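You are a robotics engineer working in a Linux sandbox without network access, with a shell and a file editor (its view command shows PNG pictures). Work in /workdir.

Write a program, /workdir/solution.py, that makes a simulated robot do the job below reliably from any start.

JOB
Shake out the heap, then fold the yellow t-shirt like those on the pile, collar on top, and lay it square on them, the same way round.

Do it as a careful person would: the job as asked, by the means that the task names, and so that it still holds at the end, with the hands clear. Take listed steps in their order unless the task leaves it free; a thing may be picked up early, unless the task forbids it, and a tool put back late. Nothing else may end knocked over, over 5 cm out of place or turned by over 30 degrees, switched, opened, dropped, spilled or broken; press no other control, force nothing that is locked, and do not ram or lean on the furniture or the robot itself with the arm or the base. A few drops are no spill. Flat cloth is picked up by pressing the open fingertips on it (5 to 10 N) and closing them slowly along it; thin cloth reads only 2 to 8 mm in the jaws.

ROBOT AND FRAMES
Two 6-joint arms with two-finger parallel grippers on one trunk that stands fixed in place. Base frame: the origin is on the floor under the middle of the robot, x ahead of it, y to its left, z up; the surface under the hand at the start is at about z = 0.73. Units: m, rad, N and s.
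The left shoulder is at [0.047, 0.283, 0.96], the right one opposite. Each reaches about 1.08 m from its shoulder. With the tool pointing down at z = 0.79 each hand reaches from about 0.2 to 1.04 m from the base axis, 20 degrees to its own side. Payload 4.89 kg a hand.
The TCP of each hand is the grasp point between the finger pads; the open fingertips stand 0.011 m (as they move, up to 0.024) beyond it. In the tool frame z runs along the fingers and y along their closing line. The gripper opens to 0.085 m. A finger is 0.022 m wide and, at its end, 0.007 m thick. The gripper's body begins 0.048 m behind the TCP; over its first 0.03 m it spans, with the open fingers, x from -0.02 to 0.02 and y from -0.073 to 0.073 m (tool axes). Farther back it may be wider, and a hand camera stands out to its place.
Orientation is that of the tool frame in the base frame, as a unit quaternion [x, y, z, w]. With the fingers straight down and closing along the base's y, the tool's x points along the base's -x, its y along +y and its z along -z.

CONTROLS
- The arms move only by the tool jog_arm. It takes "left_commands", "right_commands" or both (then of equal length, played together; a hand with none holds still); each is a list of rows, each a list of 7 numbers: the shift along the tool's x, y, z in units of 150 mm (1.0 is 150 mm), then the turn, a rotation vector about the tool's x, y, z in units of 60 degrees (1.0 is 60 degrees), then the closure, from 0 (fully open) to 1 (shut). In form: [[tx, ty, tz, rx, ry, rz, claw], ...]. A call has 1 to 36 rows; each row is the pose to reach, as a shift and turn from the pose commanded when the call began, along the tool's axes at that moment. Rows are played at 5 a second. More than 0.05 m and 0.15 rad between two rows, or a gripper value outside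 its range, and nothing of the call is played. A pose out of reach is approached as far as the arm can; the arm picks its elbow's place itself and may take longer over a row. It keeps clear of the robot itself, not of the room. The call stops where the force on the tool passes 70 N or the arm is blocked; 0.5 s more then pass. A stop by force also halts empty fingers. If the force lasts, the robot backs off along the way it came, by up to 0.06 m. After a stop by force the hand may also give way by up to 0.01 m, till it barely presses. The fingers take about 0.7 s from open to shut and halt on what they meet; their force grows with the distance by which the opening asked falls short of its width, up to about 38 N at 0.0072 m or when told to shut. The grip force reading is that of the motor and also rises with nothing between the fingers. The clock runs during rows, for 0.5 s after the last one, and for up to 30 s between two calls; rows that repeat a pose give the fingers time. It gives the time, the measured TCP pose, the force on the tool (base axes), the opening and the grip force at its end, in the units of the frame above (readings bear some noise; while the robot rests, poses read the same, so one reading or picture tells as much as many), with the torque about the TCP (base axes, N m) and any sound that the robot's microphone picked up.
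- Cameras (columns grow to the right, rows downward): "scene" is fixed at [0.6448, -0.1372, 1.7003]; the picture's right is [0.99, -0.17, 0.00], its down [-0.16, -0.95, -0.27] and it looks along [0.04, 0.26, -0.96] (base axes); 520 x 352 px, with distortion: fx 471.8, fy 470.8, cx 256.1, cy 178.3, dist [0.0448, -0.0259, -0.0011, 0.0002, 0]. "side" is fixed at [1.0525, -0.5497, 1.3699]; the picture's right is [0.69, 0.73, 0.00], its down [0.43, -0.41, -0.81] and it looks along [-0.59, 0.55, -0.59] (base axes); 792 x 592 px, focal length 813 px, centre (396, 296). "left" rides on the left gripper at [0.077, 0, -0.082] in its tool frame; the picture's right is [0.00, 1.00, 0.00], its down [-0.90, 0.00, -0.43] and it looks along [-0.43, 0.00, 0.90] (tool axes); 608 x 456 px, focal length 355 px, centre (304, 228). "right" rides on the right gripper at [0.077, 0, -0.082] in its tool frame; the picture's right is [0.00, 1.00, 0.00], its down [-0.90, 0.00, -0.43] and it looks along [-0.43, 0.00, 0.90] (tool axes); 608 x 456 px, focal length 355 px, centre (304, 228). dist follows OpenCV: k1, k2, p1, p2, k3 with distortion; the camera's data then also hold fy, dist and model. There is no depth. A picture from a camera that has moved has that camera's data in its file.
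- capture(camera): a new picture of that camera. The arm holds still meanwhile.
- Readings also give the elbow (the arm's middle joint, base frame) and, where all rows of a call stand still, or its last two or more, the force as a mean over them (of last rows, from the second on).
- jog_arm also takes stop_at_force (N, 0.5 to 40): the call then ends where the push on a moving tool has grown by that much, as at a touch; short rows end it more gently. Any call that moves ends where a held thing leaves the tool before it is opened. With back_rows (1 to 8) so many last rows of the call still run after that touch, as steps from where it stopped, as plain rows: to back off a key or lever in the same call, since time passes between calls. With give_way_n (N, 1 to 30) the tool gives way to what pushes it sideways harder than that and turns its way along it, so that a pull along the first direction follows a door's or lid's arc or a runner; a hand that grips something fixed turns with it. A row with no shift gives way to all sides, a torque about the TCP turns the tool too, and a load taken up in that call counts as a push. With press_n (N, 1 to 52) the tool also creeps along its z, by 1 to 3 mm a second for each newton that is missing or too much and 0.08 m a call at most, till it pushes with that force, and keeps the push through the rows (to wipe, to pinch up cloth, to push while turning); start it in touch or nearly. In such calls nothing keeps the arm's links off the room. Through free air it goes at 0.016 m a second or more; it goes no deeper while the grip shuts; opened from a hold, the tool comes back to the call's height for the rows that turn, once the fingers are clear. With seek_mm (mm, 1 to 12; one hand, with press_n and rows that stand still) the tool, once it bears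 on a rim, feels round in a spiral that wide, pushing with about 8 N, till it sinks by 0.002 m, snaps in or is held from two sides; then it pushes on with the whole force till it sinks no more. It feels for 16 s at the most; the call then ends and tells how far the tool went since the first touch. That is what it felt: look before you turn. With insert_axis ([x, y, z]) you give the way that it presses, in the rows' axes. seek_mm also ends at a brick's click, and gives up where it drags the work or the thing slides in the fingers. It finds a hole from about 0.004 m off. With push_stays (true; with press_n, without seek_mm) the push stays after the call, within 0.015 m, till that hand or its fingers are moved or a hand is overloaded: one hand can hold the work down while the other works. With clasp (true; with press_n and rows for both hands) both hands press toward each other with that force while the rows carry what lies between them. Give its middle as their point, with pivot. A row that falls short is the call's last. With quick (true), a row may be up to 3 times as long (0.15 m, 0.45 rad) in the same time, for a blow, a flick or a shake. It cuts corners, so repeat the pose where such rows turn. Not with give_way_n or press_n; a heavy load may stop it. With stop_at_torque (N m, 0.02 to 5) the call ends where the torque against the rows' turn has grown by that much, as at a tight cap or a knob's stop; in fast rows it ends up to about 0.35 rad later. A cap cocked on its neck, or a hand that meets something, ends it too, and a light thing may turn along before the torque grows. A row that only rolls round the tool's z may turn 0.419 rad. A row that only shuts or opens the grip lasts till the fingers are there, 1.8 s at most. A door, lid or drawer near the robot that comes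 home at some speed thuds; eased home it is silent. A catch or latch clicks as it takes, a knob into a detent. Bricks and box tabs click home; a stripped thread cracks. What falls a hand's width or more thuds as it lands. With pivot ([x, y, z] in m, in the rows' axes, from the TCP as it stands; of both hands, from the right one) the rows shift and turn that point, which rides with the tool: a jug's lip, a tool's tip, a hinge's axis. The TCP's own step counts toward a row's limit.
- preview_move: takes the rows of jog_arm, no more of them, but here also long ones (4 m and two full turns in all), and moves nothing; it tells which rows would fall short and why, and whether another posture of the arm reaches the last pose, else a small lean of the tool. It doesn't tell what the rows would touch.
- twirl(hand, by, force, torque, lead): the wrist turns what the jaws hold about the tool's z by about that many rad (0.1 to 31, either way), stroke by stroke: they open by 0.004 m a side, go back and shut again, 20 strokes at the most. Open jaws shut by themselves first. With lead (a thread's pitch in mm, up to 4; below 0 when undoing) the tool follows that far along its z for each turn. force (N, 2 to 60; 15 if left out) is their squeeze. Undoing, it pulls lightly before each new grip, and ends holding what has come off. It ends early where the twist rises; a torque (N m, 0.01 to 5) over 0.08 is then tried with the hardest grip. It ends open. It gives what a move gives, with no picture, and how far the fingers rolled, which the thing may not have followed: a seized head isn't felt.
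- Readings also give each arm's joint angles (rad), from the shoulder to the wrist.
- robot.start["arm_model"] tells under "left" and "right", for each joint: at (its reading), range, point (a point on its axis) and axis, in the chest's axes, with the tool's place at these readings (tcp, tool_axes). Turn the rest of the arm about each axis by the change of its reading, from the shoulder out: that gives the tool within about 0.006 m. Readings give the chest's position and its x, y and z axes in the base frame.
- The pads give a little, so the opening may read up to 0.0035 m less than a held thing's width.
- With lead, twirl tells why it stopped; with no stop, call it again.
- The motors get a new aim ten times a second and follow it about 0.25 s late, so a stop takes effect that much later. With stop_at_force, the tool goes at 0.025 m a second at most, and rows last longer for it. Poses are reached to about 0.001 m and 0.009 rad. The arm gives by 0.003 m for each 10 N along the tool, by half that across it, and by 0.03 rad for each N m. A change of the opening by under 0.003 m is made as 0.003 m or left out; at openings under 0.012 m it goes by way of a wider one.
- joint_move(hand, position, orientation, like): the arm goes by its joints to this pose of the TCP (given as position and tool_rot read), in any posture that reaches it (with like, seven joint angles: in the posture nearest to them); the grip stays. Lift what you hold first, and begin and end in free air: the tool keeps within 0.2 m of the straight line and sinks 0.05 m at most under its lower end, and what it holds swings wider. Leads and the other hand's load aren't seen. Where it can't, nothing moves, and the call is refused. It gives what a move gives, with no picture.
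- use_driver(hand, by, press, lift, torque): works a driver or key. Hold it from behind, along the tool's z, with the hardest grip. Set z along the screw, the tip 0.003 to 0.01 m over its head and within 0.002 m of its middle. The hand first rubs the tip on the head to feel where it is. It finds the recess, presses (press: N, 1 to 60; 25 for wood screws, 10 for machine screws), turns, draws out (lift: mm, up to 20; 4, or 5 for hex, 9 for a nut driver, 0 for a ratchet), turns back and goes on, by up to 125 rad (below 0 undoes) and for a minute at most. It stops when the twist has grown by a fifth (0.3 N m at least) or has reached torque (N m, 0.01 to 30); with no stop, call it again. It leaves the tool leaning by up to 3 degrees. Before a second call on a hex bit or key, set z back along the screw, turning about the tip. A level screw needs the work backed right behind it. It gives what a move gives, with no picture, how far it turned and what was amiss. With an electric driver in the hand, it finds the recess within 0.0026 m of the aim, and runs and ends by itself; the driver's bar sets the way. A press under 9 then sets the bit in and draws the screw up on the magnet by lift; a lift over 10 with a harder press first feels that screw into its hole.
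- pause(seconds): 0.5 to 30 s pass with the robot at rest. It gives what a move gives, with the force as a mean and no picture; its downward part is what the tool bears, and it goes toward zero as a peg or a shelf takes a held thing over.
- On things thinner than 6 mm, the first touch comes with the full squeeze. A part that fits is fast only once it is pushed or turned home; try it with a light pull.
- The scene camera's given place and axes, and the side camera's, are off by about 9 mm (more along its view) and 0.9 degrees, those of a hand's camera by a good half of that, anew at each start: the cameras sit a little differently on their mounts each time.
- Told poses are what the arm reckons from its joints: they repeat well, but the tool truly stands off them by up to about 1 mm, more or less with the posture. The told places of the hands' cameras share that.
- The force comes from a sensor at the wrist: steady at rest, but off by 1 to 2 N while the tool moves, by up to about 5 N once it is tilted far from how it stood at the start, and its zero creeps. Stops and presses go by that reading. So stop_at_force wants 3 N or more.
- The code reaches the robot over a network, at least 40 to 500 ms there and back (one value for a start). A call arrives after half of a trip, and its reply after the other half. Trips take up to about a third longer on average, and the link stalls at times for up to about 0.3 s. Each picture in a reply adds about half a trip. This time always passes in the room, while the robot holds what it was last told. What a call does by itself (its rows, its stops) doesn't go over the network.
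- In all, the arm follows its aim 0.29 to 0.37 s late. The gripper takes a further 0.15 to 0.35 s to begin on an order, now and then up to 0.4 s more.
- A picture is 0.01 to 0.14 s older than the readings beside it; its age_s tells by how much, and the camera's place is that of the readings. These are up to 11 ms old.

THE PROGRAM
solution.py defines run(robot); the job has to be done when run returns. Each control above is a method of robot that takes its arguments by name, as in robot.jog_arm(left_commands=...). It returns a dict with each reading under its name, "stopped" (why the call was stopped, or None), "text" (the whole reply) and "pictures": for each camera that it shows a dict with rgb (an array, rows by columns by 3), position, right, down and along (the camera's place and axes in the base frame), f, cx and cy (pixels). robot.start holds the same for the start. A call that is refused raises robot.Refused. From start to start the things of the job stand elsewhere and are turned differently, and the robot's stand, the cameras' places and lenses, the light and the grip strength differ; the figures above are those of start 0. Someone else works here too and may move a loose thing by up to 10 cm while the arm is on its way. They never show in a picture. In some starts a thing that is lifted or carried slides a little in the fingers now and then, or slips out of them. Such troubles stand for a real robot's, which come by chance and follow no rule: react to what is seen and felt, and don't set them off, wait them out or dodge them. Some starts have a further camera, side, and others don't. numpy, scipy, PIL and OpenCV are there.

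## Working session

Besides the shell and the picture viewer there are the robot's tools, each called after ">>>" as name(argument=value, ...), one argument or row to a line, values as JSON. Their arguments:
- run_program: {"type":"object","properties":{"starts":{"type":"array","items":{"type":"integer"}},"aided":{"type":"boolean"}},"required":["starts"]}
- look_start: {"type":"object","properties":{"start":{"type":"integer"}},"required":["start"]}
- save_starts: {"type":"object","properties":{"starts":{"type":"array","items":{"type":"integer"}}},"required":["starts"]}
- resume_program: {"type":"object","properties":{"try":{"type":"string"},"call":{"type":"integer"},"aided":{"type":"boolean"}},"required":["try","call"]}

Start 0 reads:
clock: 0.0
left_position: [0.5654, 0.238, 1.0035]
left_tool_rot: [-0.001, 1.0, 0.0, 0.0]
left_contact_force: [0.0, 0.0, 0.0]
left_wrist_torque: [0.0, 0.0, 0.0]
left_opening: 0.0853
left_finger_force: 0.0
left_joint angles: [0.094, 0.124, 0.0, 1.801, 1.925, 1.571, 0.094]
left_elbow: [0.1119, 0.4081, 1.382]
right_position: [0.5877, -0.3382, 1.0819]
right_tool_rot: [0.0, 1.0, 0.0, 0.0]
right_contact_force: [0.0, 0.0, 0.0]
right_wrist_torque: [0.0, 0.0, 0.0]
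right_opening: 0.0853
right_finger_force: 0.1
right_joint angles: [-0.101, 0.068, 0.0, 1.656, 1.724, 1.571, -0.101]
right_elbow: [0.09, -0.416, 1.3839]
chest position: [0.0, -0.0, 0.96]
chest axes: [[1.0, 0.0004, 0.0], [-0.0004, 1.0, 0.0], [0.0, 0.0, 1.0]]
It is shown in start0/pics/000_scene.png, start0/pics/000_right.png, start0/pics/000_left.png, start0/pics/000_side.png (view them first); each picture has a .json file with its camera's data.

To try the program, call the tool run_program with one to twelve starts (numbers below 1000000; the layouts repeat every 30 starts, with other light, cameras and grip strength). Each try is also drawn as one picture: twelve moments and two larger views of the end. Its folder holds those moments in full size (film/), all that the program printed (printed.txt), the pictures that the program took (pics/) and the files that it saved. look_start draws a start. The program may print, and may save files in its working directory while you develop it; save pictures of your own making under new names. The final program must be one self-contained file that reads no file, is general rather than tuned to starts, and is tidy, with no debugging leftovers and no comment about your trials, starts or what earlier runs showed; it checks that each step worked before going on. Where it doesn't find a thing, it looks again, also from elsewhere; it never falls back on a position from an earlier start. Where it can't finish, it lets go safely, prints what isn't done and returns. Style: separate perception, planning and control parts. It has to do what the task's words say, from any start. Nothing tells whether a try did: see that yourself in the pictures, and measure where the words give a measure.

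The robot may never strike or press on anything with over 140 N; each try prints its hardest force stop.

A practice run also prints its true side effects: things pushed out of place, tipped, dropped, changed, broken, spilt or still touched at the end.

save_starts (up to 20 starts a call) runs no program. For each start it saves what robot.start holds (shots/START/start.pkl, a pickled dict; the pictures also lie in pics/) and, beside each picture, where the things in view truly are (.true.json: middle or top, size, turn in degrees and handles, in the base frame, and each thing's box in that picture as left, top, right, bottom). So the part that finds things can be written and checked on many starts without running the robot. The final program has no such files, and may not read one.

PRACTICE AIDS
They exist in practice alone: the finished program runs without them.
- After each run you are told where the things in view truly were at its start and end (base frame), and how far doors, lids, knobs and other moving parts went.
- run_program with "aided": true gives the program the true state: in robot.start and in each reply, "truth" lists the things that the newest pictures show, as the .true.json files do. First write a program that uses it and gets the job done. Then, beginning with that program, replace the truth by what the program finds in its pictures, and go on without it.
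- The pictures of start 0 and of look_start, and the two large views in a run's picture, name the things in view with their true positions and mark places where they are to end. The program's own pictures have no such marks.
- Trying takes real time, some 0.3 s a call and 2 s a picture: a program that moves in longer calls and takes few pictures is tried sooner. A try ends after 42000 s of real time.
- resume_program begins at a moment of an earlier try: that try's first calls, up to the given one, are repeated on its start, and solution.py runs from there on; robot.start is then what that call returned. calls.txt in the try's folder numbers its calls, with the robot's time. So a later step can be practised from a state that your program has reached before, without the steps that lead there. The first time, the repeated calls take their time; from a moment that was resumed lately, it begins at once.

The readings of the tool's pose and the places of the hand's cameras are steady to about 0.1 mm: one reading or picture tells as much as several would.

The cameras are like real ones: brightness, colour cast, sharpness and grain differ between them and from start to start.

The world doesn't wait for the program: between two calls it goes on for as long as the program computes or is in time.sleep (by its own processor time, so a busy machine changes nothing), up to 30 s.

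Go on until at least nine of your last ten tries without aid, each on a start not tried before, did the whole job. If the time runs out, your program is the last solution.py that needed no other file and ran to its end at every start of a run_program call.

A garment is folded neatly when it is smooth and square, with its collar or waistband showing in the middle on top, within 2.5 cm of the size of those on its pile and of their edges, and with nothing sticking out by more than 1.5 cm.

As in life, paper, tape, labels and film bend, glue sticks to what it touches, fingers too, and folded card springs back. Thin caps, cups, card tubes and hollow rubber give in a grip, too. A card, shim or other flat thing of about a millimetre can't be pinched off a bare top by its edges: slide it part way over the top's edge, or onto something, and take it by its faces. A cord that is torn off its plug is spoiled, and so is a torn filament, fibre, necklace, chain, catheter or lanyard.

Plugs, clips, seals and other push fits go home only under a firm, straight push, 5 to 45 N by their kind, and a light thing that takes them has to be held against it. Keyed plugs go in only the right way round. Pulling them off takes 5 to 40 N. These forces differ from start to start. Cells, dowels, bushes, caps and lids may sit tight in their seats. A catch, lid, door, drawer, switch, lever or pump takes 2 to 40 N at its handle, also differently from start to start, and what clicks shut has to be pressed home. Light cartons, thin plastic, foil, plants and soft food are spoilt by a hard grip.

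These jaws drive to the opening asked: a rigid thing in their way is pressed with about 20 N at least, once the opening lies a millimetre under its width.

```bash
cd /workdir; ls -laR . | head -50; cat start0/pics/*.json; nproc; free -g; python3 -c "import numpy, scipy, cv2, PIL; print(numpy.__version__, scipy.__version__, cv2.__version__, PIL.__version__)"; python3 --version
```

```text
.:
total 16
drwxr-xr-x  4 agent agent 4096 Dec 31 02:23 .
drwxr-xr-x 22 root  root  4096 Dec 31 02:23 ..
drwxr-xr-x  2 agent agent 4096 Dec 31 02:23 pics
drwxr-xr-x  3 agent agent 4096 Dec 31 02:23 start0

./pics:
total 8
drwxr-xr-x 2 agent agent 4096 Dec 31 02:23 .
drwxr-xr-x 4 agent agent 4096 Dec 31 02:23 ..

./start0:
total 12
drwxr-xr-x 3 agent agent 4096 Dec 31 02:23 .
drwxr-xr-x 4 agent agent 4096 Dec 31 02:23 ..
drwxr-xr-x 2 agent agent 4096 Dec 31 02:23 pics

./start0/pics:
total 1484
drwxr-xr-x 2 agent agent   4096 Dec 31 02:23 .
drwxr-xr-x 3 agent agent   4096 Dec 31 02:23 ..
-rw-r--r-- 1 agent agent    187 Jan  1  1970 000_left.json
-rw-r--r-- 1 agent agent 342558 Jan  1  1970 000_left.png
-rw-r--r-- 1 agent agent    196 Jan  1  1970 000_right.json
-rw-r--r-- 1 agent agent 337309 Jan  1  1970 000_right.png
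-rw-r--r-- 1 agent agent    278 Jan  1  1970 000_scene.json
-rw-r--r-- 1 agent agent 254261 Jan  1  1970 000_scene.png
-rw-r--r-- 1 agent agent    197 Jan  1  1970 000_side.json
-rw-r--r-- 1 agent agent 549613 Jan  1  1970 000_side.png
{"position": [0.4878, 0.2372, 1.0844], "right": [-0.001, 1.0, -0.0004], "down": [0.9029, 0.001, 0.43], "along": [0.43, 0.0, -0.9029], "f": 354.7, "cx": 304.0, "cy": 228.0, "age_s": 0.048}{"position": [0.5107, -0.3377, 1.1633], "right": [-0.0006, 1.0, 0.0007], "down": [0.9027, 0.0003, 0.4302], "along": [0.4302, 0.0009, -0.9027], "f": 354.7, "cx": 304.0, "cy": 228.0, "age_s": 0.022}{"position": [0.6448, -0.1372, 1.7003], "right": [0.9863, -0.1652, 0.0], "down": [-0.1593, -0.9508, -0.2656], "along": [0.0439, 0.2619, -0.9641], "f": 471.8, "cx": 256.1, "cy": 178.3, "fy": 470.8, "dist": [0.0448, -0.0259, -0.0011, 0.0002, 0], "model": "radial", "age_s": 0.088}{"position": [1.0525, -0.5497, 1.3699], "right": [0.685, 0.7285, 0.0], "down": [0.4319, -0.4061, -0.8054], "along": [-0.5867, 0.5517, -0.5928], "f": 813.3, "cx": 396.0, "cy": 296.0, "age_s": 0.083}2
               total        used        free      shared  buff/cache   available
Mem:               3           0           3           0           0           3
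Swap:              0           0           0
2.3.5 1.16.1 4.12.0 12.3.0
Python 3.13.15
```

View /workdir/start0/pics/000_scene.png

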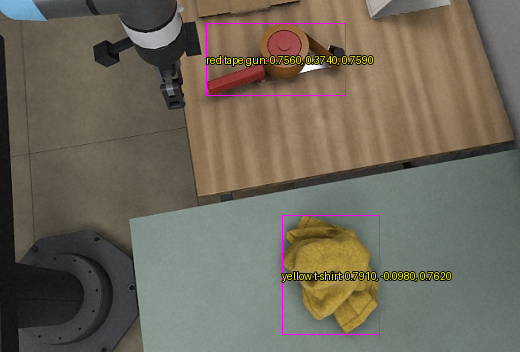

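View /workdir/start0/pics/000_side.png

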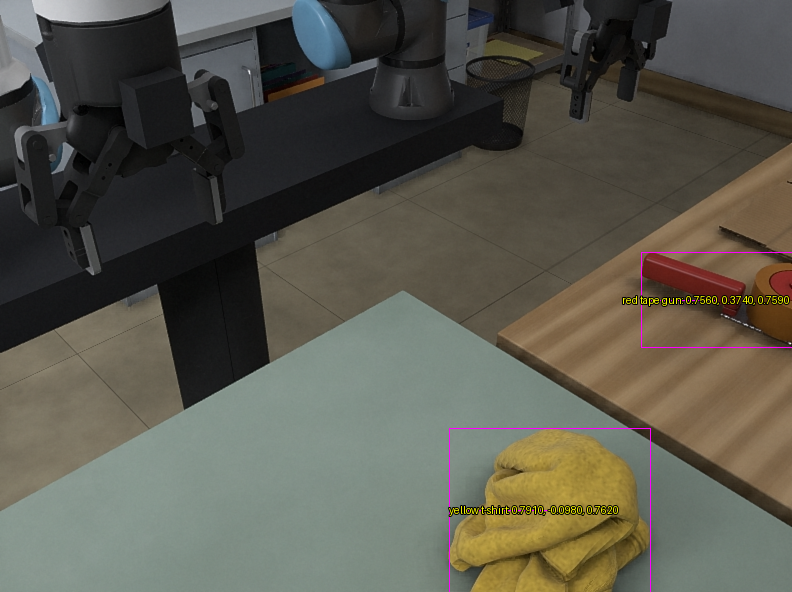

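View /workdir/start0/pics/000_left.png

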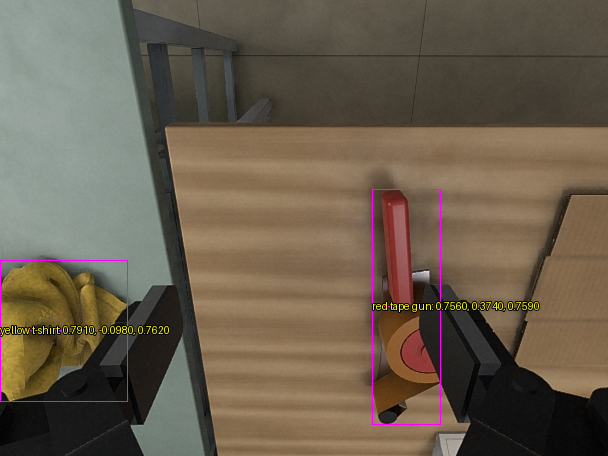

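View /workdir/start0/pics/000_right.png

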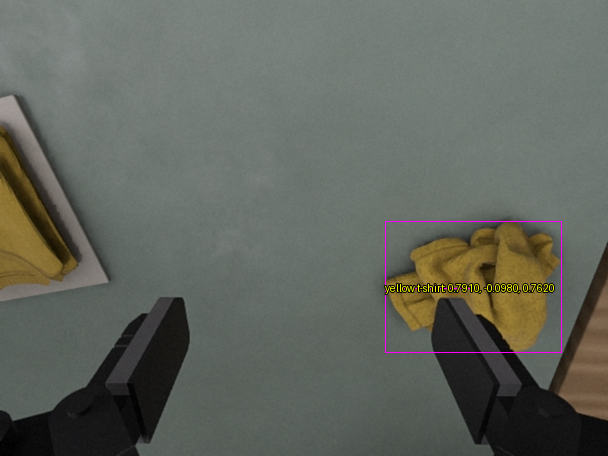

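>>> save_starts(
  starts=[0,1,2,3,4,5,6,7,8,9,10,11,12,13,14,15,16,17,18,19],
)

```text
shots/0: start.pkl, pics/000_scene.true.json, pics/000_right.true.json, pics/000_left.true.json, pics/000_side.true.json
shots/1: start.pkl, pics/000_scene.true.json, pics/000_right.true.json, pics/000_left.true.json, pics/000_side.true.json
shots/2: start.pkl, pics/000_scene.true.json, pics/000_right.true.json, pics/000_left.true.json, pics/000_side.true.json
shots/3: start.pkl, pics/000_scene.true.json, pics/000_right.true.json, pics/000_left.true.json, pics/000_side.true.json
shots/4: start.pkl, pics/000_scene.true.json, pics/000_right.true.json, pics/000_left.true.json, pics/000_side.true.json
shots/5: start.pkl, pics/000_scene.true.json, pics/000_right.true.json, pics/000_left.true.json, pics/000_side.true.json
shots/6: start.pkl, pics/000_scene.true.json, pics/000_right.true.json, pics/000_left.true.json, pics/000_side.true.json
shots/7: start.pkl, pics/000_scene.true.json, pics/000_right.true.json, pics/000_left.true.json, pics/000_side.true.json
shots/8: start.pkl, pics/000_scene.true.json, pics/000_right.true.json, pics/000_left.true.json, pics/000_side.true.json
shots/9: start.pkl, pics/000_scene.true.json, pics/000_right.true.json, pics/000_left.true.json, pics/000_side.true.json
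shots/10: start.pkl, pics/000_scene.true.json, pics/000_right.true.json, pics/000_left.true.json, pics/000_side.true.json
shots/11: start.pkl, pics/000_scene.true.json, pics/000_right.true.json, pics/000_left.true.json, pics/000_side.true.json
shots/12: start.pkl, pics/000_scene.true.json, pics/000_right.true.json, pics/000_left.true.json, pics/000_side.true.json
shots/13: start.pkl, pics/000_scene.true.json, pics/000_right.true.json, pics/000_left.true.json, pics/000_side.true.json
shots/14: start.pkl, pics/000_scene.true.json, pics/000_right.true.json, pics/000_left.true.json, pics/000_side.true.json
shots/15: start.pkl, pics/000_scene.true.json, pics/000_right.true.json, pics/000_left.true.json, pics/000_side.true.json
shots/16: start.pkl, pics/000_scene.true.json, pics/000_right.true.json, pics/000_left.true.json, pics/000_side.true.json
shots/17: start.pkl, pics/000_scene.true.json, pics/000_right.true.json, pics/000_left.true.json, pics/000_side.true.json
shots/18: start.pkl, pics/000_scene.true.json, pics/000_right.true.json, pics/000_left.true.json, pics/000_side.true.json
shots/19: start.pkl, pics/000_scene.true.json, pics/000_right.true.json, pics/000_left.true.json, pics/000_side.true.json
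```

>>> look_start(
  start=1,
)

```text
clock: 0.0
left_position: [0.604, 0.2281, 1.0234]
left_tool_rot: [-0.001, 1.0, 0.0, 0.0]
left_contact_force: [0.0, 0.0, 0.0]
left_wrist_torque: [0.0, 0.0, 0.0]
left_opening: 0.0851
left_finger_force: 0.1
left_joint angles: [0.105, 0.202, 0.0, 1.656, 1.859, 1.571, 0.106]
left_elbow: [0.1441, 0.4038, 1.376]
right_position: [0.6206, -0.3163, 1.0804]
right_tool_rot: [0.0, 1.0, 0.0, -0.001]
right_contact_force: [0.0, 0.0, 0.0]
right_wrist_torque: [0.0, 0.0, 0.0]
right_opening: 0.0851
right_finger_force: 0.2
right_joint angles: [-0.056, 0.157, 0.0, 1.56, 1.716, 1.571, -0.054]
right_elbow: [0.1271, -0.4171, 1.3799]
chest position: [0.0, 0.0001, 0.9599]
chest axes: [[1.0, 0.0004, 0.0], [-0.0004, 1.0, 0.0], [0.0, 0.0, 1.0]]
pictures: runs/002_start1/pics/000_scene.png, runs/002_start1/pics/000_right.png, runs/002_start1/pics/000_left.png, runs/002_start1/pics/000_side.png
```

>>> save_starts(
  starts=[20,21,22,23,24,25,26,27,28,29],
)

```text
shots/20: start.pkl, pics/000_scene.true.json, pics/000_right.true.json, pics/000_left.true.json, pics/000_side.true.json
shots/21: start.pkl, pics/000_scene.true.json, pics/000_right.true.json, pics/000_left.true.json, pics/000_side.true.json
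shots/22: start.pkl, pics/000_scene.true.json, pics/000_right.true.json, pics/000_left.true.json, pics/000_side.true.json
shots/23: start.pkl, pics/000_scene.true.json, pics/000_right.true.json, pics/000_left.true.json, pics/000_side.true.json
shots/24: start.pkl, pics/000_scene.true.json, pics/000_right.true.json, pics/000_left.true.json, pics/000_side.true.json
shots/25: start.pkl, pics/000_scene.true.json, pics/000_right.true.json, pics/000_left.true.json, pics/000_side.true.json
shots/26: start.pkl, pics/000_scene.true.json, pics/000_right.true.json, pics/000_left.true.json, pics/000_side.true.json
shots/27: start.pkl, pics/000_scene.true.json, pics/000_right.true.json, pics/000_left.true.json, pics/000_side.true.json
shots/28: start.pkl, pics/000_scene.true.json, pics/000_right.true.json, pics/000_left.true.json, pics/000_side.true.json
shots/29: start.pkl, pics/000_scene.true.json, pics/000_right.true.json, pics/000_left.true.json, pics/000_side.true.json
```

```bash
cd /workdir; ls shots/0 shots/0/pics; cat shots/0/pics/*.true.json; python3 -c "
import pickle
d=pickle.load(open('shots/0/start.pkl','rb'))
for k,v in d.items():
    if k=='pictures':
        for c,p in v.items(): print(c,{a:(b if a!='rgb' else b.shape) for a,b in p.items()})
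    else: print(k,':',v)
"
```

```text
shots/0:
pics
start.pkl

shots/0/pics:
000_left.json
000_left.png
000_left.true.json
000_right.json
000_right.png
000_right.true.json
000_scene.json
000_scene.png
000_scene.true.json
000_side.json
000_side.png
000_side.true.json
{"time_s": 0.0, "things": [{"name": "yellow t-shirt", "centre": [0.791, -0.098, 0.762], "corners": [[0.717, -0.013, 0.733], [0.792, -0.225, 0.738], [0.867, -0.175, 0.732], [0.762, 0.02, 0.733]], "top_z": 0.841, "own_corners": [[0.716, -0.073, 0.731], [0.786, -0.092, 0.731], [0.801, -0.208, 0.731], [0.769, -0.006, 0.731]], "lies_open": 0.2, "neck": [0.861, -0.15, 0.735], "box": [0, 260, 127, 401]}, {"name": "red tape gun", "centre": [0.756, 0.374, 0.759], "size": [0.307, 0.125, 0.058], "yaw": 10.0, "tilt": 0, "foot_top_z": [0.73, 0.788], "handles": [[0.667, 0.341, 0.759]], "box": [372, 189, 440, 424]}]}{"time_s": 0.0, "things": [{"name": "yellow t-shirt", "centre": [0.791, -0.098, 0.762], "corners": [[0.717, -0.013, 0.733], [0.792, -0.225, 0.738], [0.867, -0.175, 0.732], [0.762, 0.02, 0.733]], "top_z": 0.841, "own_corners": [[0.716, -0.073, 0.731], [0.786, -0.092, 0.731], [0.801, -0.208, 0.731], [0.769, -0.006, 0.731]], "lies_open": 0.2, "neck": [0.861, -0.15, 0.735], "box": [385, 221, 561, 352]}, {"name": "red tape gun", "centre": [0.756, 0.374, 0.759], "size": [0.307, 0.125, 0.058], "yaw": 10.0, "tilt": 0, "foot_top_z": [0.73, 0.788], "handles": [[0.667, 0.341, 0.759]]}]}{"time_s": 0.0, "things": [{"name": "yellow t-shirt", "centre": [0.791, -0.098, 0.762], "corners": [[0.717, -0.013, 0.733], [0.792, -0.225, 0.738], [0.867, -0.175, 0.732], [0.762, 0.02, 0.733]], "top_z": 0.841, "own_corners": [[0.716, -0.073, 0.731], [0.786, -0.092, 0.731], [0.801, -0.208, 0.731], [0.769, -0.006, 0.731]], "lies_open": 0.2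, "neck": [0.861, -0.15, 0.735], "box": [282, 215, 379, 334]}, {"name": "red tape gun", "centre": [0.756, 0.374, 0.759], "size": [0.307, 0.125, 0.058], "yaw": 10.0, "tilt": 0, "foot_top_z": [0.73, 0.788], "handles": [[0.667, 0.341, 0.759]], "box": [206, 23, 345, 95]}]}{"time_s": 0.0, "things": [{"name": "yellow t-shirt", "centre": [0.791, -0.098, 0.762], "corners": [[0.717, -0.013, 0.733], [0.792, -0.225, 0.738], [0.867, -0.175, 0.732], [0.762, 0.02, 0.733]], "top_z": 0.841, "own_corners": [[0.716, -0.073, 0.731], [0.786, -0.092, 0.731], [0.801, -0.208, 0.731], [0.769, -0.006, 0.731]], "lies_open": 0.2, "neck": [0.861, -0.15, 0.735], "box": [449, 428, 650, 592]}, {"name": "red tape gun", "centre": [0.756, 0.374, 0.759], "size": [0.307, 0.125, 0.058], "yaw": 10.0, "tilt": 0, "foot_top_z": [0.73, 0.788], "handles": [[0.667, 0.341, 0.759]], "box": [641, 252, 792, 347]}]}stopped : None
text : clock: 0.0
left_position: [0.5654, 0.238, 1.0035]
left_tool_rot: [-0.001, 1.0, 0.0, 0.0]
left_contact_force: [0.0, 0.0, 0.0]
left_wrist_torque: [0.0, 0.0, 0.0]
left_opening: 0.0853
left_finger_force: 0.0
left_joint angles: [0.094, 0.124, 0.0, 1.801, 1.925, 1.571, 0.094]
left_elbow: [0.1119, 0.4081, 1.382]
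right_position: [0.5877, -0.3382, 1.0819]
right_tool_rot: [0.0, 1.0, 0.0, 0.0]
right_contact_force: [0.0, 0.0, 0.0]
right_wrist_torque: [0.0, 0.0, 0.0]
right_opening: 0.0853
right_finger_force: 0.1
right_joint angles: [-0.101, 0.068, 0.0, 1.656, 1.724, 1.571, -0.101]
right_elbow: [0.09, -0.416, 1.3839]
chest position: [0.0, -0.0, 0.96]
chest axes: [[1.0, 0.0004, 0.0], [-0.0004, 1.0, 0.0], [0.0, 0.0, 1.0]]
clock : 0.0
left_position : [0.5654, 0.238, 1.0035]
left_tool_rot : [-0.001, 1.0, 0.0, 0.0]
left_contact_force : [0.0, 0.0, 0.0]
left_wrist_torque : [0.0, 0.0, 0.0]
left_opening : 0.0853
left_finger_force : 0.0
left_joint angles : [0.094, 0.124, 0.0, 1.801, 1.925, 1.571, 0.094]
left_elbow : [0.1119, 0.4081, 1.382]
right_position : [0.5877, -0.3382, 1.0819]
right_tool_rot : [0.0, 1.0, 0.0, 0.0]
right_contact_force : [0.0, 0.0, 0.0]
right_wrist_torque : [0.0, 0.0, 0.0]
right_opening : 0.0853
right_finger_force : 0.1
right_joint angles : [-0.101, 0.068, 0.0, 1.656, 1.724, 1.571, -0.101]
right_elbow : [0.09, -0.416, 1.3839]
chest position : [0.0, -0.0, 0.96]
chest axes : [[1.0, 0.0004, 0.0], [-0.0004, 1.0, 0.0], [0.0, 0.0, 1.0]]
scene {'position': array([ 0.6448, -0.1372,  1.7003]), 'right': array([ 0.9863, -0.1652,  0.    ]), 'down': array([-0.1593, -0.9508, -0.2656]), 'along': array([ 0.0439,  0.2619, -0.9641]), 'f': 471.8, 'cx': 256.1, 'cy': 178.3, 'fy': 470.8, 'dist': array([ 0.0448, -0.0259, -0.0011,  0.0002,  0.    ]), 'model': 'radial', 'age_s': 0.088, 'rgb': (352, 520, 3)}
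right {'position': array([ 0.5107, -0.3377,  1.1633]), 'right': array([-6.e-04,  1.e+00,  7.e-04]), 'down': array([9.027e-01, 3.000e-04, 4.302e-01]), 'along': array([ 4.302e-01,  9.000e-04, -9.027e-01]), 'f': 354.7, 'cx': 304.0, 'cy': 228.0, 'age_s': 0.022, 'rgb': (456, 608, 3)}
left {'position': array([0.4878, 0.2372, 1.0844]), 'right': array([-1.e-03,  1.e+00, -4.e-04]), 'down': array([0.9029, 0.001 , 0.43  ]), 'along': array([ 0.43  ,  0.    , -0.9029]), 'f': 354.7, 'cx': 304.0, 'cy': 228.0, 'age_s': 0.048, 'rgb': (456, 608, 3)}
side {'position': array([ 1.0525, -0.5497,  1.3699]), 'right': array([0.685 , 0.7285, 0.    ]), 'down': array([ 0.4319, -0.4061, -0.8054]), 'along': array([-0.5867,  0.5517, -0.5928]), 'f': 813.3, 'cx': 396.0, 'cy': 296.0, 'age_s': 0.083, 'rgb': (592, 792, 3)}
arm_model : {'left': {'at': [0.0939, 0.12409, 0.0, 1.80118, 1.92527, 1.57062, 0.0946], 'range': [[-2.96706, 2.96706], [-1.65806, 1.95477], [0.0, 0.0], [0.03491, 2.86234], [-1.15192, 4.76475], [-2.96706, 2.96706], [-3.05433, 3.05433]], 'point': [[0.06, 0.42, 0.0], [0.0471, 0.2826, 0.0], [0.0471, 0.2826, 0.0], [0.1117, 0.4081, 0.4217], [0.4777, 0.3736, 0.2857], [0.4658, 0.2472, 0.2857], [0.5654, 0.2378, 0.1857]], 'axis': [[0.0, 0.0, -1.0], [0.0937, 0.9956, 0.0], [0.0, 0.0, 0.0], [0.0937, 0.9956, 0.0], [-0.0937, -0.9956, 0.0], [0.9956, -0.0937, 0.0001], [-0.0001, 0.0002, 1.0]], 'slides': [False, False, False, False, False, False, False], 'tcp': [0.5654, 0.2378, 0.0436], 'tool_axes': [[-1.0, -0.0008, -0.0001], [-0.0008, 1.0, -0.0002], [0.0001, -0.0002, -1.0]]}, 'right': {'at': [-0.10071, 0.06877, 0.0, 1.65597, 1.72473, 1.56992, -0.10088], 'range': [[-2.96706, 2.96706], [-1.65806, 1.95477], [0.0, 0.0], [0.03491, 2.86234], [-1.15192, 4.76475], [-2.96706, 2.96706], [-3.05433, 3.05433]], 'point':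 [[0.06, -0.42, 0.0], [0.0739, -0.2827, 0.0], [0.0739, -0.2827, 0.0], [0.0898, -0.416, 0.424], [0.4752, -0.4549, 0.3639], [0.4879, -0.3286, 0.3639], [0.5874, -0.3385, 0.2639]], 'axis': [[0.0, 0.0, 1.0], [0.1005, 0.9949, 0.0], [0.0, 0.0, 0.0], [0.1005, 0.9949, 0.0], [-0.1005, -0.9949, 0.0], [-0.9949, 0.1005, 0.0001], [0.0, 0.0009, -1.0]], 'slides': [False, False, False, False, False, False, False], 'tcp': [0.5874, -0.3384, 0.1218], 'tool_axes': [[-1.0, -0.0001, 0.0], [-0.0001, 1.0, 0.0009], [0.0, 0.0009, -1.0]]}}
```

```bash
cd /workdir; mkdir -p tmp tools; cat > tools/mont.py <<'E'
import sys, cv2, numpy as np
def mont(files, cols, w=None, labels=None):
    ims=[cv2.imread(f) if isinstance(f,str) else f for f in files]
    if w is None: w=ims[0].shape[1]
    out=[]
    for i,im in enumerate(ims):
        h=int(im.shape[0]*w/im.shape[1]); im=cv2.resize(im,(w,h),interpolation=cv2.INTER_AREA)
        t=labels[i] if labels else (files[i][-28:] if isinstance(files[i],str) else str(i))
        cv2.putText(im,t,(3,14),cv2.FONT_HERSHEY_SIMPLEX,0.45,(0,0,255),1)
        out.append(im)
    H=max(o.shape[0] for o in out)
    rows=(len(out)+cols-1)//cols
    M=np.zeros((rows*H,cols*w,3),np.uint8)
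    for i,o in enumerate(out):
        M[(i//cols)*H:(i//cols)*H+o.shape[0],(i%cols)*w:(i%cols+1)*w]=o
    return M
if __name__=='__main__':
    cv2.imwrite(sys.argv[1],mont(sys.argv[4:],int(sys.argv[2]),int(sys.argv[3])))
E
python3 tools/mont.py tmp/scene.png 6 330 $(for i in $(seq 0 29); do echo shots/$i/pics/000_scene.png; done)
python3 tools/mont.py tmp/right.png 6 330 $(for i in $(seq 0 29); do echo shots/$i/pics/000_right.png; done)
python3 tools/mont.py tmp/left.png 6 330 $(for i in $(seq 0 29); do echo shots/$i/pics/000_left.png; done)
python3 tools/mont.py tmp/side.png 6 330 $(for i in $(seq 0 29); do echo shots/$i/pics/000_side.png; done)
python3 - <<'E'
import json,pickle,glob
for i in range(30):
    d=pickle.load(open(f'shots/{i}/start.pkl','rb'))
    th={}
    for f in glob.glob(f'shots/{i}/pics/*.true.json'):
        for t in json.load(open(f))['things']: th[t['name']]=t
    print(i,d['left_position'],d['right_position'],d['pictures']['scene']['position'],[(n,t['centre']) for n,t in th.items()])
E
```

```text
0 [0.5654, 0.238, 1.0035] [0.5877, -0.3382, 1.0819] [ 0.6448 -0.1372  1.7003] [('yellow t-shirt', [0.791, -0.098, 0.762]), ('red tape gun', [0.756, 0.374, 0.759])]
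1 [0.604, 0.2281, 1.0234] [0.6206, -0.3163, 1.0804] [0.8273 0.0039 1.641 ] [('yellow t-shirt', [0.728, -0.103, 0.762]), ('red tape gun', [0.656, 0.374, 0.759])]
2 [0.5521, 0.0954, 1.034] [0.5943, -0.342, 1.0854] [ 0.8273 -0.054   1.647 ] [('yellow t-shirt', [0.856, -0.179, 0.762]), ('red tape gun', [0.806, 0.274, 0.759])]
3 [0.6331, 0.39, 1.066] [0.5155, -0.2201, 1.0217] [0.866  0.0437 1.685 ] [('yellow t-shirt', [0.778, -0.007, 0.762]), ('red tape gun', [0.756, 0.474, 0.759])]
4 [0.6543, 0.2885, 1.0798] [0.627, -0.3288, 1.0238] [ 0.3617 -0.1261  1.6492] [('yellow t-shirt', [0.733, -0.035, 0.762]), ('red tape gun', [0.756, 0.424, 0.759]), ('folded yellow t-shirt', [0.628, -0.641, 0.748]), ('pile board', [0.628, -0.642, 0.734])]
5 [0.5426, 0.1419, 1.0451] [0.5637, -0.3057, 1.0813] [ 0.9131 -0.0483  1.6316] [('yellow t-shirt', [0.833, -0.199, 0.762]), ('red tape gun', [0.806, 0.274, 0.759])]
6 [0.6374, 0.1507, 1.0076] [0.6414, -0.4226, 1.0299] [0.3672 0.0069 1.6604] [('yellow t-shirt', [0.691, -0.089, 0.762]), ('red tape gun', [0.606, 0.374, 0.759]), ('folded yellow t-shirt', [0.522, -0.766, 0.769])]
7 [0.6185, 0.4646, 1.0686] [0.5603, -0.0024, 1.0788] [0.703  0.1982 1.6493] [('yellow t-shirt', [0.754, 0.187, 0.762]), ('red tape gun', [0.706, 0.674, 0.759])]
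8 [0.5497, 0.3138, 1.0895] [0.5516, -0.0983, 1.0865] [0.7416 0.0188 1.6249] [('yellow t-shirt', [0.763, 0.068, 0.762]), ('red tape gun', [0.706, 0.524, 0.759])]
9 [0.6056, 0.2018, 1.1019] [0.6952, -0.4103, 1.0459] [ 0.3444 -0.0724  1.6884] [('yellow t-shirt', [0.718, -0.11, 0.762]), ('red tape gun', [0.656, 0.374, 0.759]), ('folded yellow t-shirt', [0.478, -0.686, 0.769])]
10 [0.6564, 0.2835, 1.0548] [0.5778, -0.3035, 1.0174] [0.9065 0.049  1.6461] [('yellow t-shirt', [0.787, -0.049, 0.762]), ('red tape gun', [0.756, 0.424, 0.759]), ('folded yellow t-shirt', [0.608, -0.585, 0.748]), ('pile board', [0.608, -0.587, 0.734])]
11 [0.6791, 0.3203, 1.0303] [0.5313, -0.1796, 1.0933] [ 0.7625 -0.0201  1.6808] [('yellow t-shirt', [0.768, -0.058, 0.762]), ('red tape gun', [0.756, 0.424, 0.759])]
12 [0.6858, 0.2823, 1.0012] [0.646, -0.3554, 0.9982] [ 0.4065 -0.1596  1.6862] [('yellow t-shirt', [0.732, -0.088, 0.762]), ('red tape gun', [0.656, 0.374, 0.759]), ('folded yellow t-shirt', [0.539, -0.657, 0.748]), ('pile board', [0.539, -0.659, 0.734])]
13 [0.5162, 0.2181, 1.002] [0.5304, -0.18, 1.0581] [0.3362 0.0479 1.5865] [('yellow t-shirt', [0.613, -0.012, 0.762]), ('red tape gun', [0.606, 0.474, 0.759])]
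14 [0.6817, 0.3748, 0.9956] [0.6628, -0.1996, 1.0064] [ 0.2655 -0.0781  1.6584] [('yellow t-shirt', [0.566, 0.056, 0.762]), ('red tape gun', [0.556, 0.524, 0.759]), ('folded yellow t-shirt', [0.492, -0.499, 0.748]), ('pile board', [0.492, -0.501, 0.734])]
15 [0.5617, 0.2799, 1.0348] [0.6033, -0.2244, 1.0871] [0.8292 0.0189 1.6327] [('yellow t-shirt', [0.709, 0.008, 0.762]), ('red tape gun', [0.706, 0.474, 0.759])]
16 [0.6449, 0.0492, 1.0058] [0.5266, -0.3303, 1.0474] [ 0.7256 -0.1574  1.6242] [('yellow t-shirt', [0.736, -0.216, 0.762]), ('red tape gun', [0.756, 0.224, 0.759])]
17 [0.6005, 0.2484, 0.9977] [0.659, -0.3642, 1.0394] [ 0.3153 -0.1331  1.6715] [('yellow t-shirt', [0.677, -0.121, 0.762]), ('red tape gun', [0.656, 0.374, 0.759]), ('folded yellow t-shirt', [0.518, -0.638, 0.748]), ('pile board', [0.518, -0.639, 0.734])]
18 [0.5604, 0.0251, 1.0199] [0.5061, -0.5001, 1.0582] [ 0.8274 -0.1177  1.6143] [('yellow t-shirt', [0.702, -0.226, 0.762]), ('red tape gun', [0.656, 0.224, 0.759]), ('folded yellow t-shirt', [0.6, -0.807, 0.748])]
19 [0.5408, 0.1477, 1.0518] [0.631, -0.3573, 1.0796] [0.2794 0.0394 1.6351] [('yellow t-shirt', [0.645, -0.088, 0.762]), ('red tape gun', [0.606, 0.374, 0.759])]
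20 [0.551, 0.3627, 1.0398] [0.541, -0.1455, 1.0933] [0.8798 0.0847 1.645 ] [('yellow t-shirt', [0.786, 0.111, 0.762]), ('red tape gun', [0.706, 0.524, 0.759])]
21 [0.5704, 0.2211, 1.0751] [0.5916, -0.3466, 0.9961] [0.328  0.0301 1.6583] [('yellow t-shirt', [0.684, -0.11, 0.762]), ('red tape gun', [0.606, 0.374, 0.759]), ('folded yellow t-shirt', [0.534, -0.694, 0.748]), ('pile board', [0.533, -0.696, 0.734])]
22 [0.5434, 0.1373, 1.0784] [0.5715, -0.3176, 1.0703] [ 0.3284 -0.0595  1.6106] [('yellow t-shirt', [0.689, -0.05, 0.762]), ('red tape gun', [0.606, 0.374, 0.759])]
23 [0.6013, 0.4879, 1.0294] [0.5547, -0.0809, 1.0295] [0.6945 0.142  1.6768] [('yellow t-shirt', [0.759, 0.259, 0.762]), ('red tape gun', [0.706, 0.674, 0.759]), ('folded yellow t-shirt', [0.659, -0.395, 0.748]), ('pile board', [0.658, -0.397, 0.734])]
24 [0.6452, 0.3154, 1.0904] [0.5096, -0.2324, 1.0676] [ 0.3134 -0.0502  1.6837] [('yellow t-shirt', [0.6, -0.017, 0.762]), ('red tape gun', [0.606, 0.474, 0.759])]
25 [0.5969, 0.237, 1.0344] [0.5296, -0.1842, 1.0124] [0.7898 0.0679 1.6156] [('yellow t-shirt', [0.794, -0.018, 0.762]), ('red tape gun', [0.756, 0.474, 0.759])]
26 [0.5997, 0.1336, 1.0725] [0.6475, -0.3372, 1.0319] [ 0.2913 -0.0645  1.5968] [('yellow t-shirt', [0.611, -0.135, 0.762]), ('red tape gun', [0.656, 0.324, 0.759])]
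27 [0.6542, 0.2322, 1.0011] [0.5271, -0.192, 0.9987] [0.6291 0.1383 1.6028] [('yellow t-shirt', [0.643, -0.034, 0.762]), ('red tape gun', [0.656, 0.424, 0.759])]
28 [0.4992, 0.3342, 1.0849] [0.6548, -0.2246, 1.0692] [ 0.3554 -0.0508  1.6599] [('yellow t-shirt', [0.708, 0.085, 0.762]), ('red tape gun', [0.656, 0.524, 0.759])]
29 [0.6894, 0.3233, 1.0334] [0.5961, -0.2816, 1.0314] [ 0.328  -0.0555  1.6697] [('yellow t-shirt', [0.713, -0.05, 0.762]), ('red tape gun', [0.656, 0.424, 0.759])]
```

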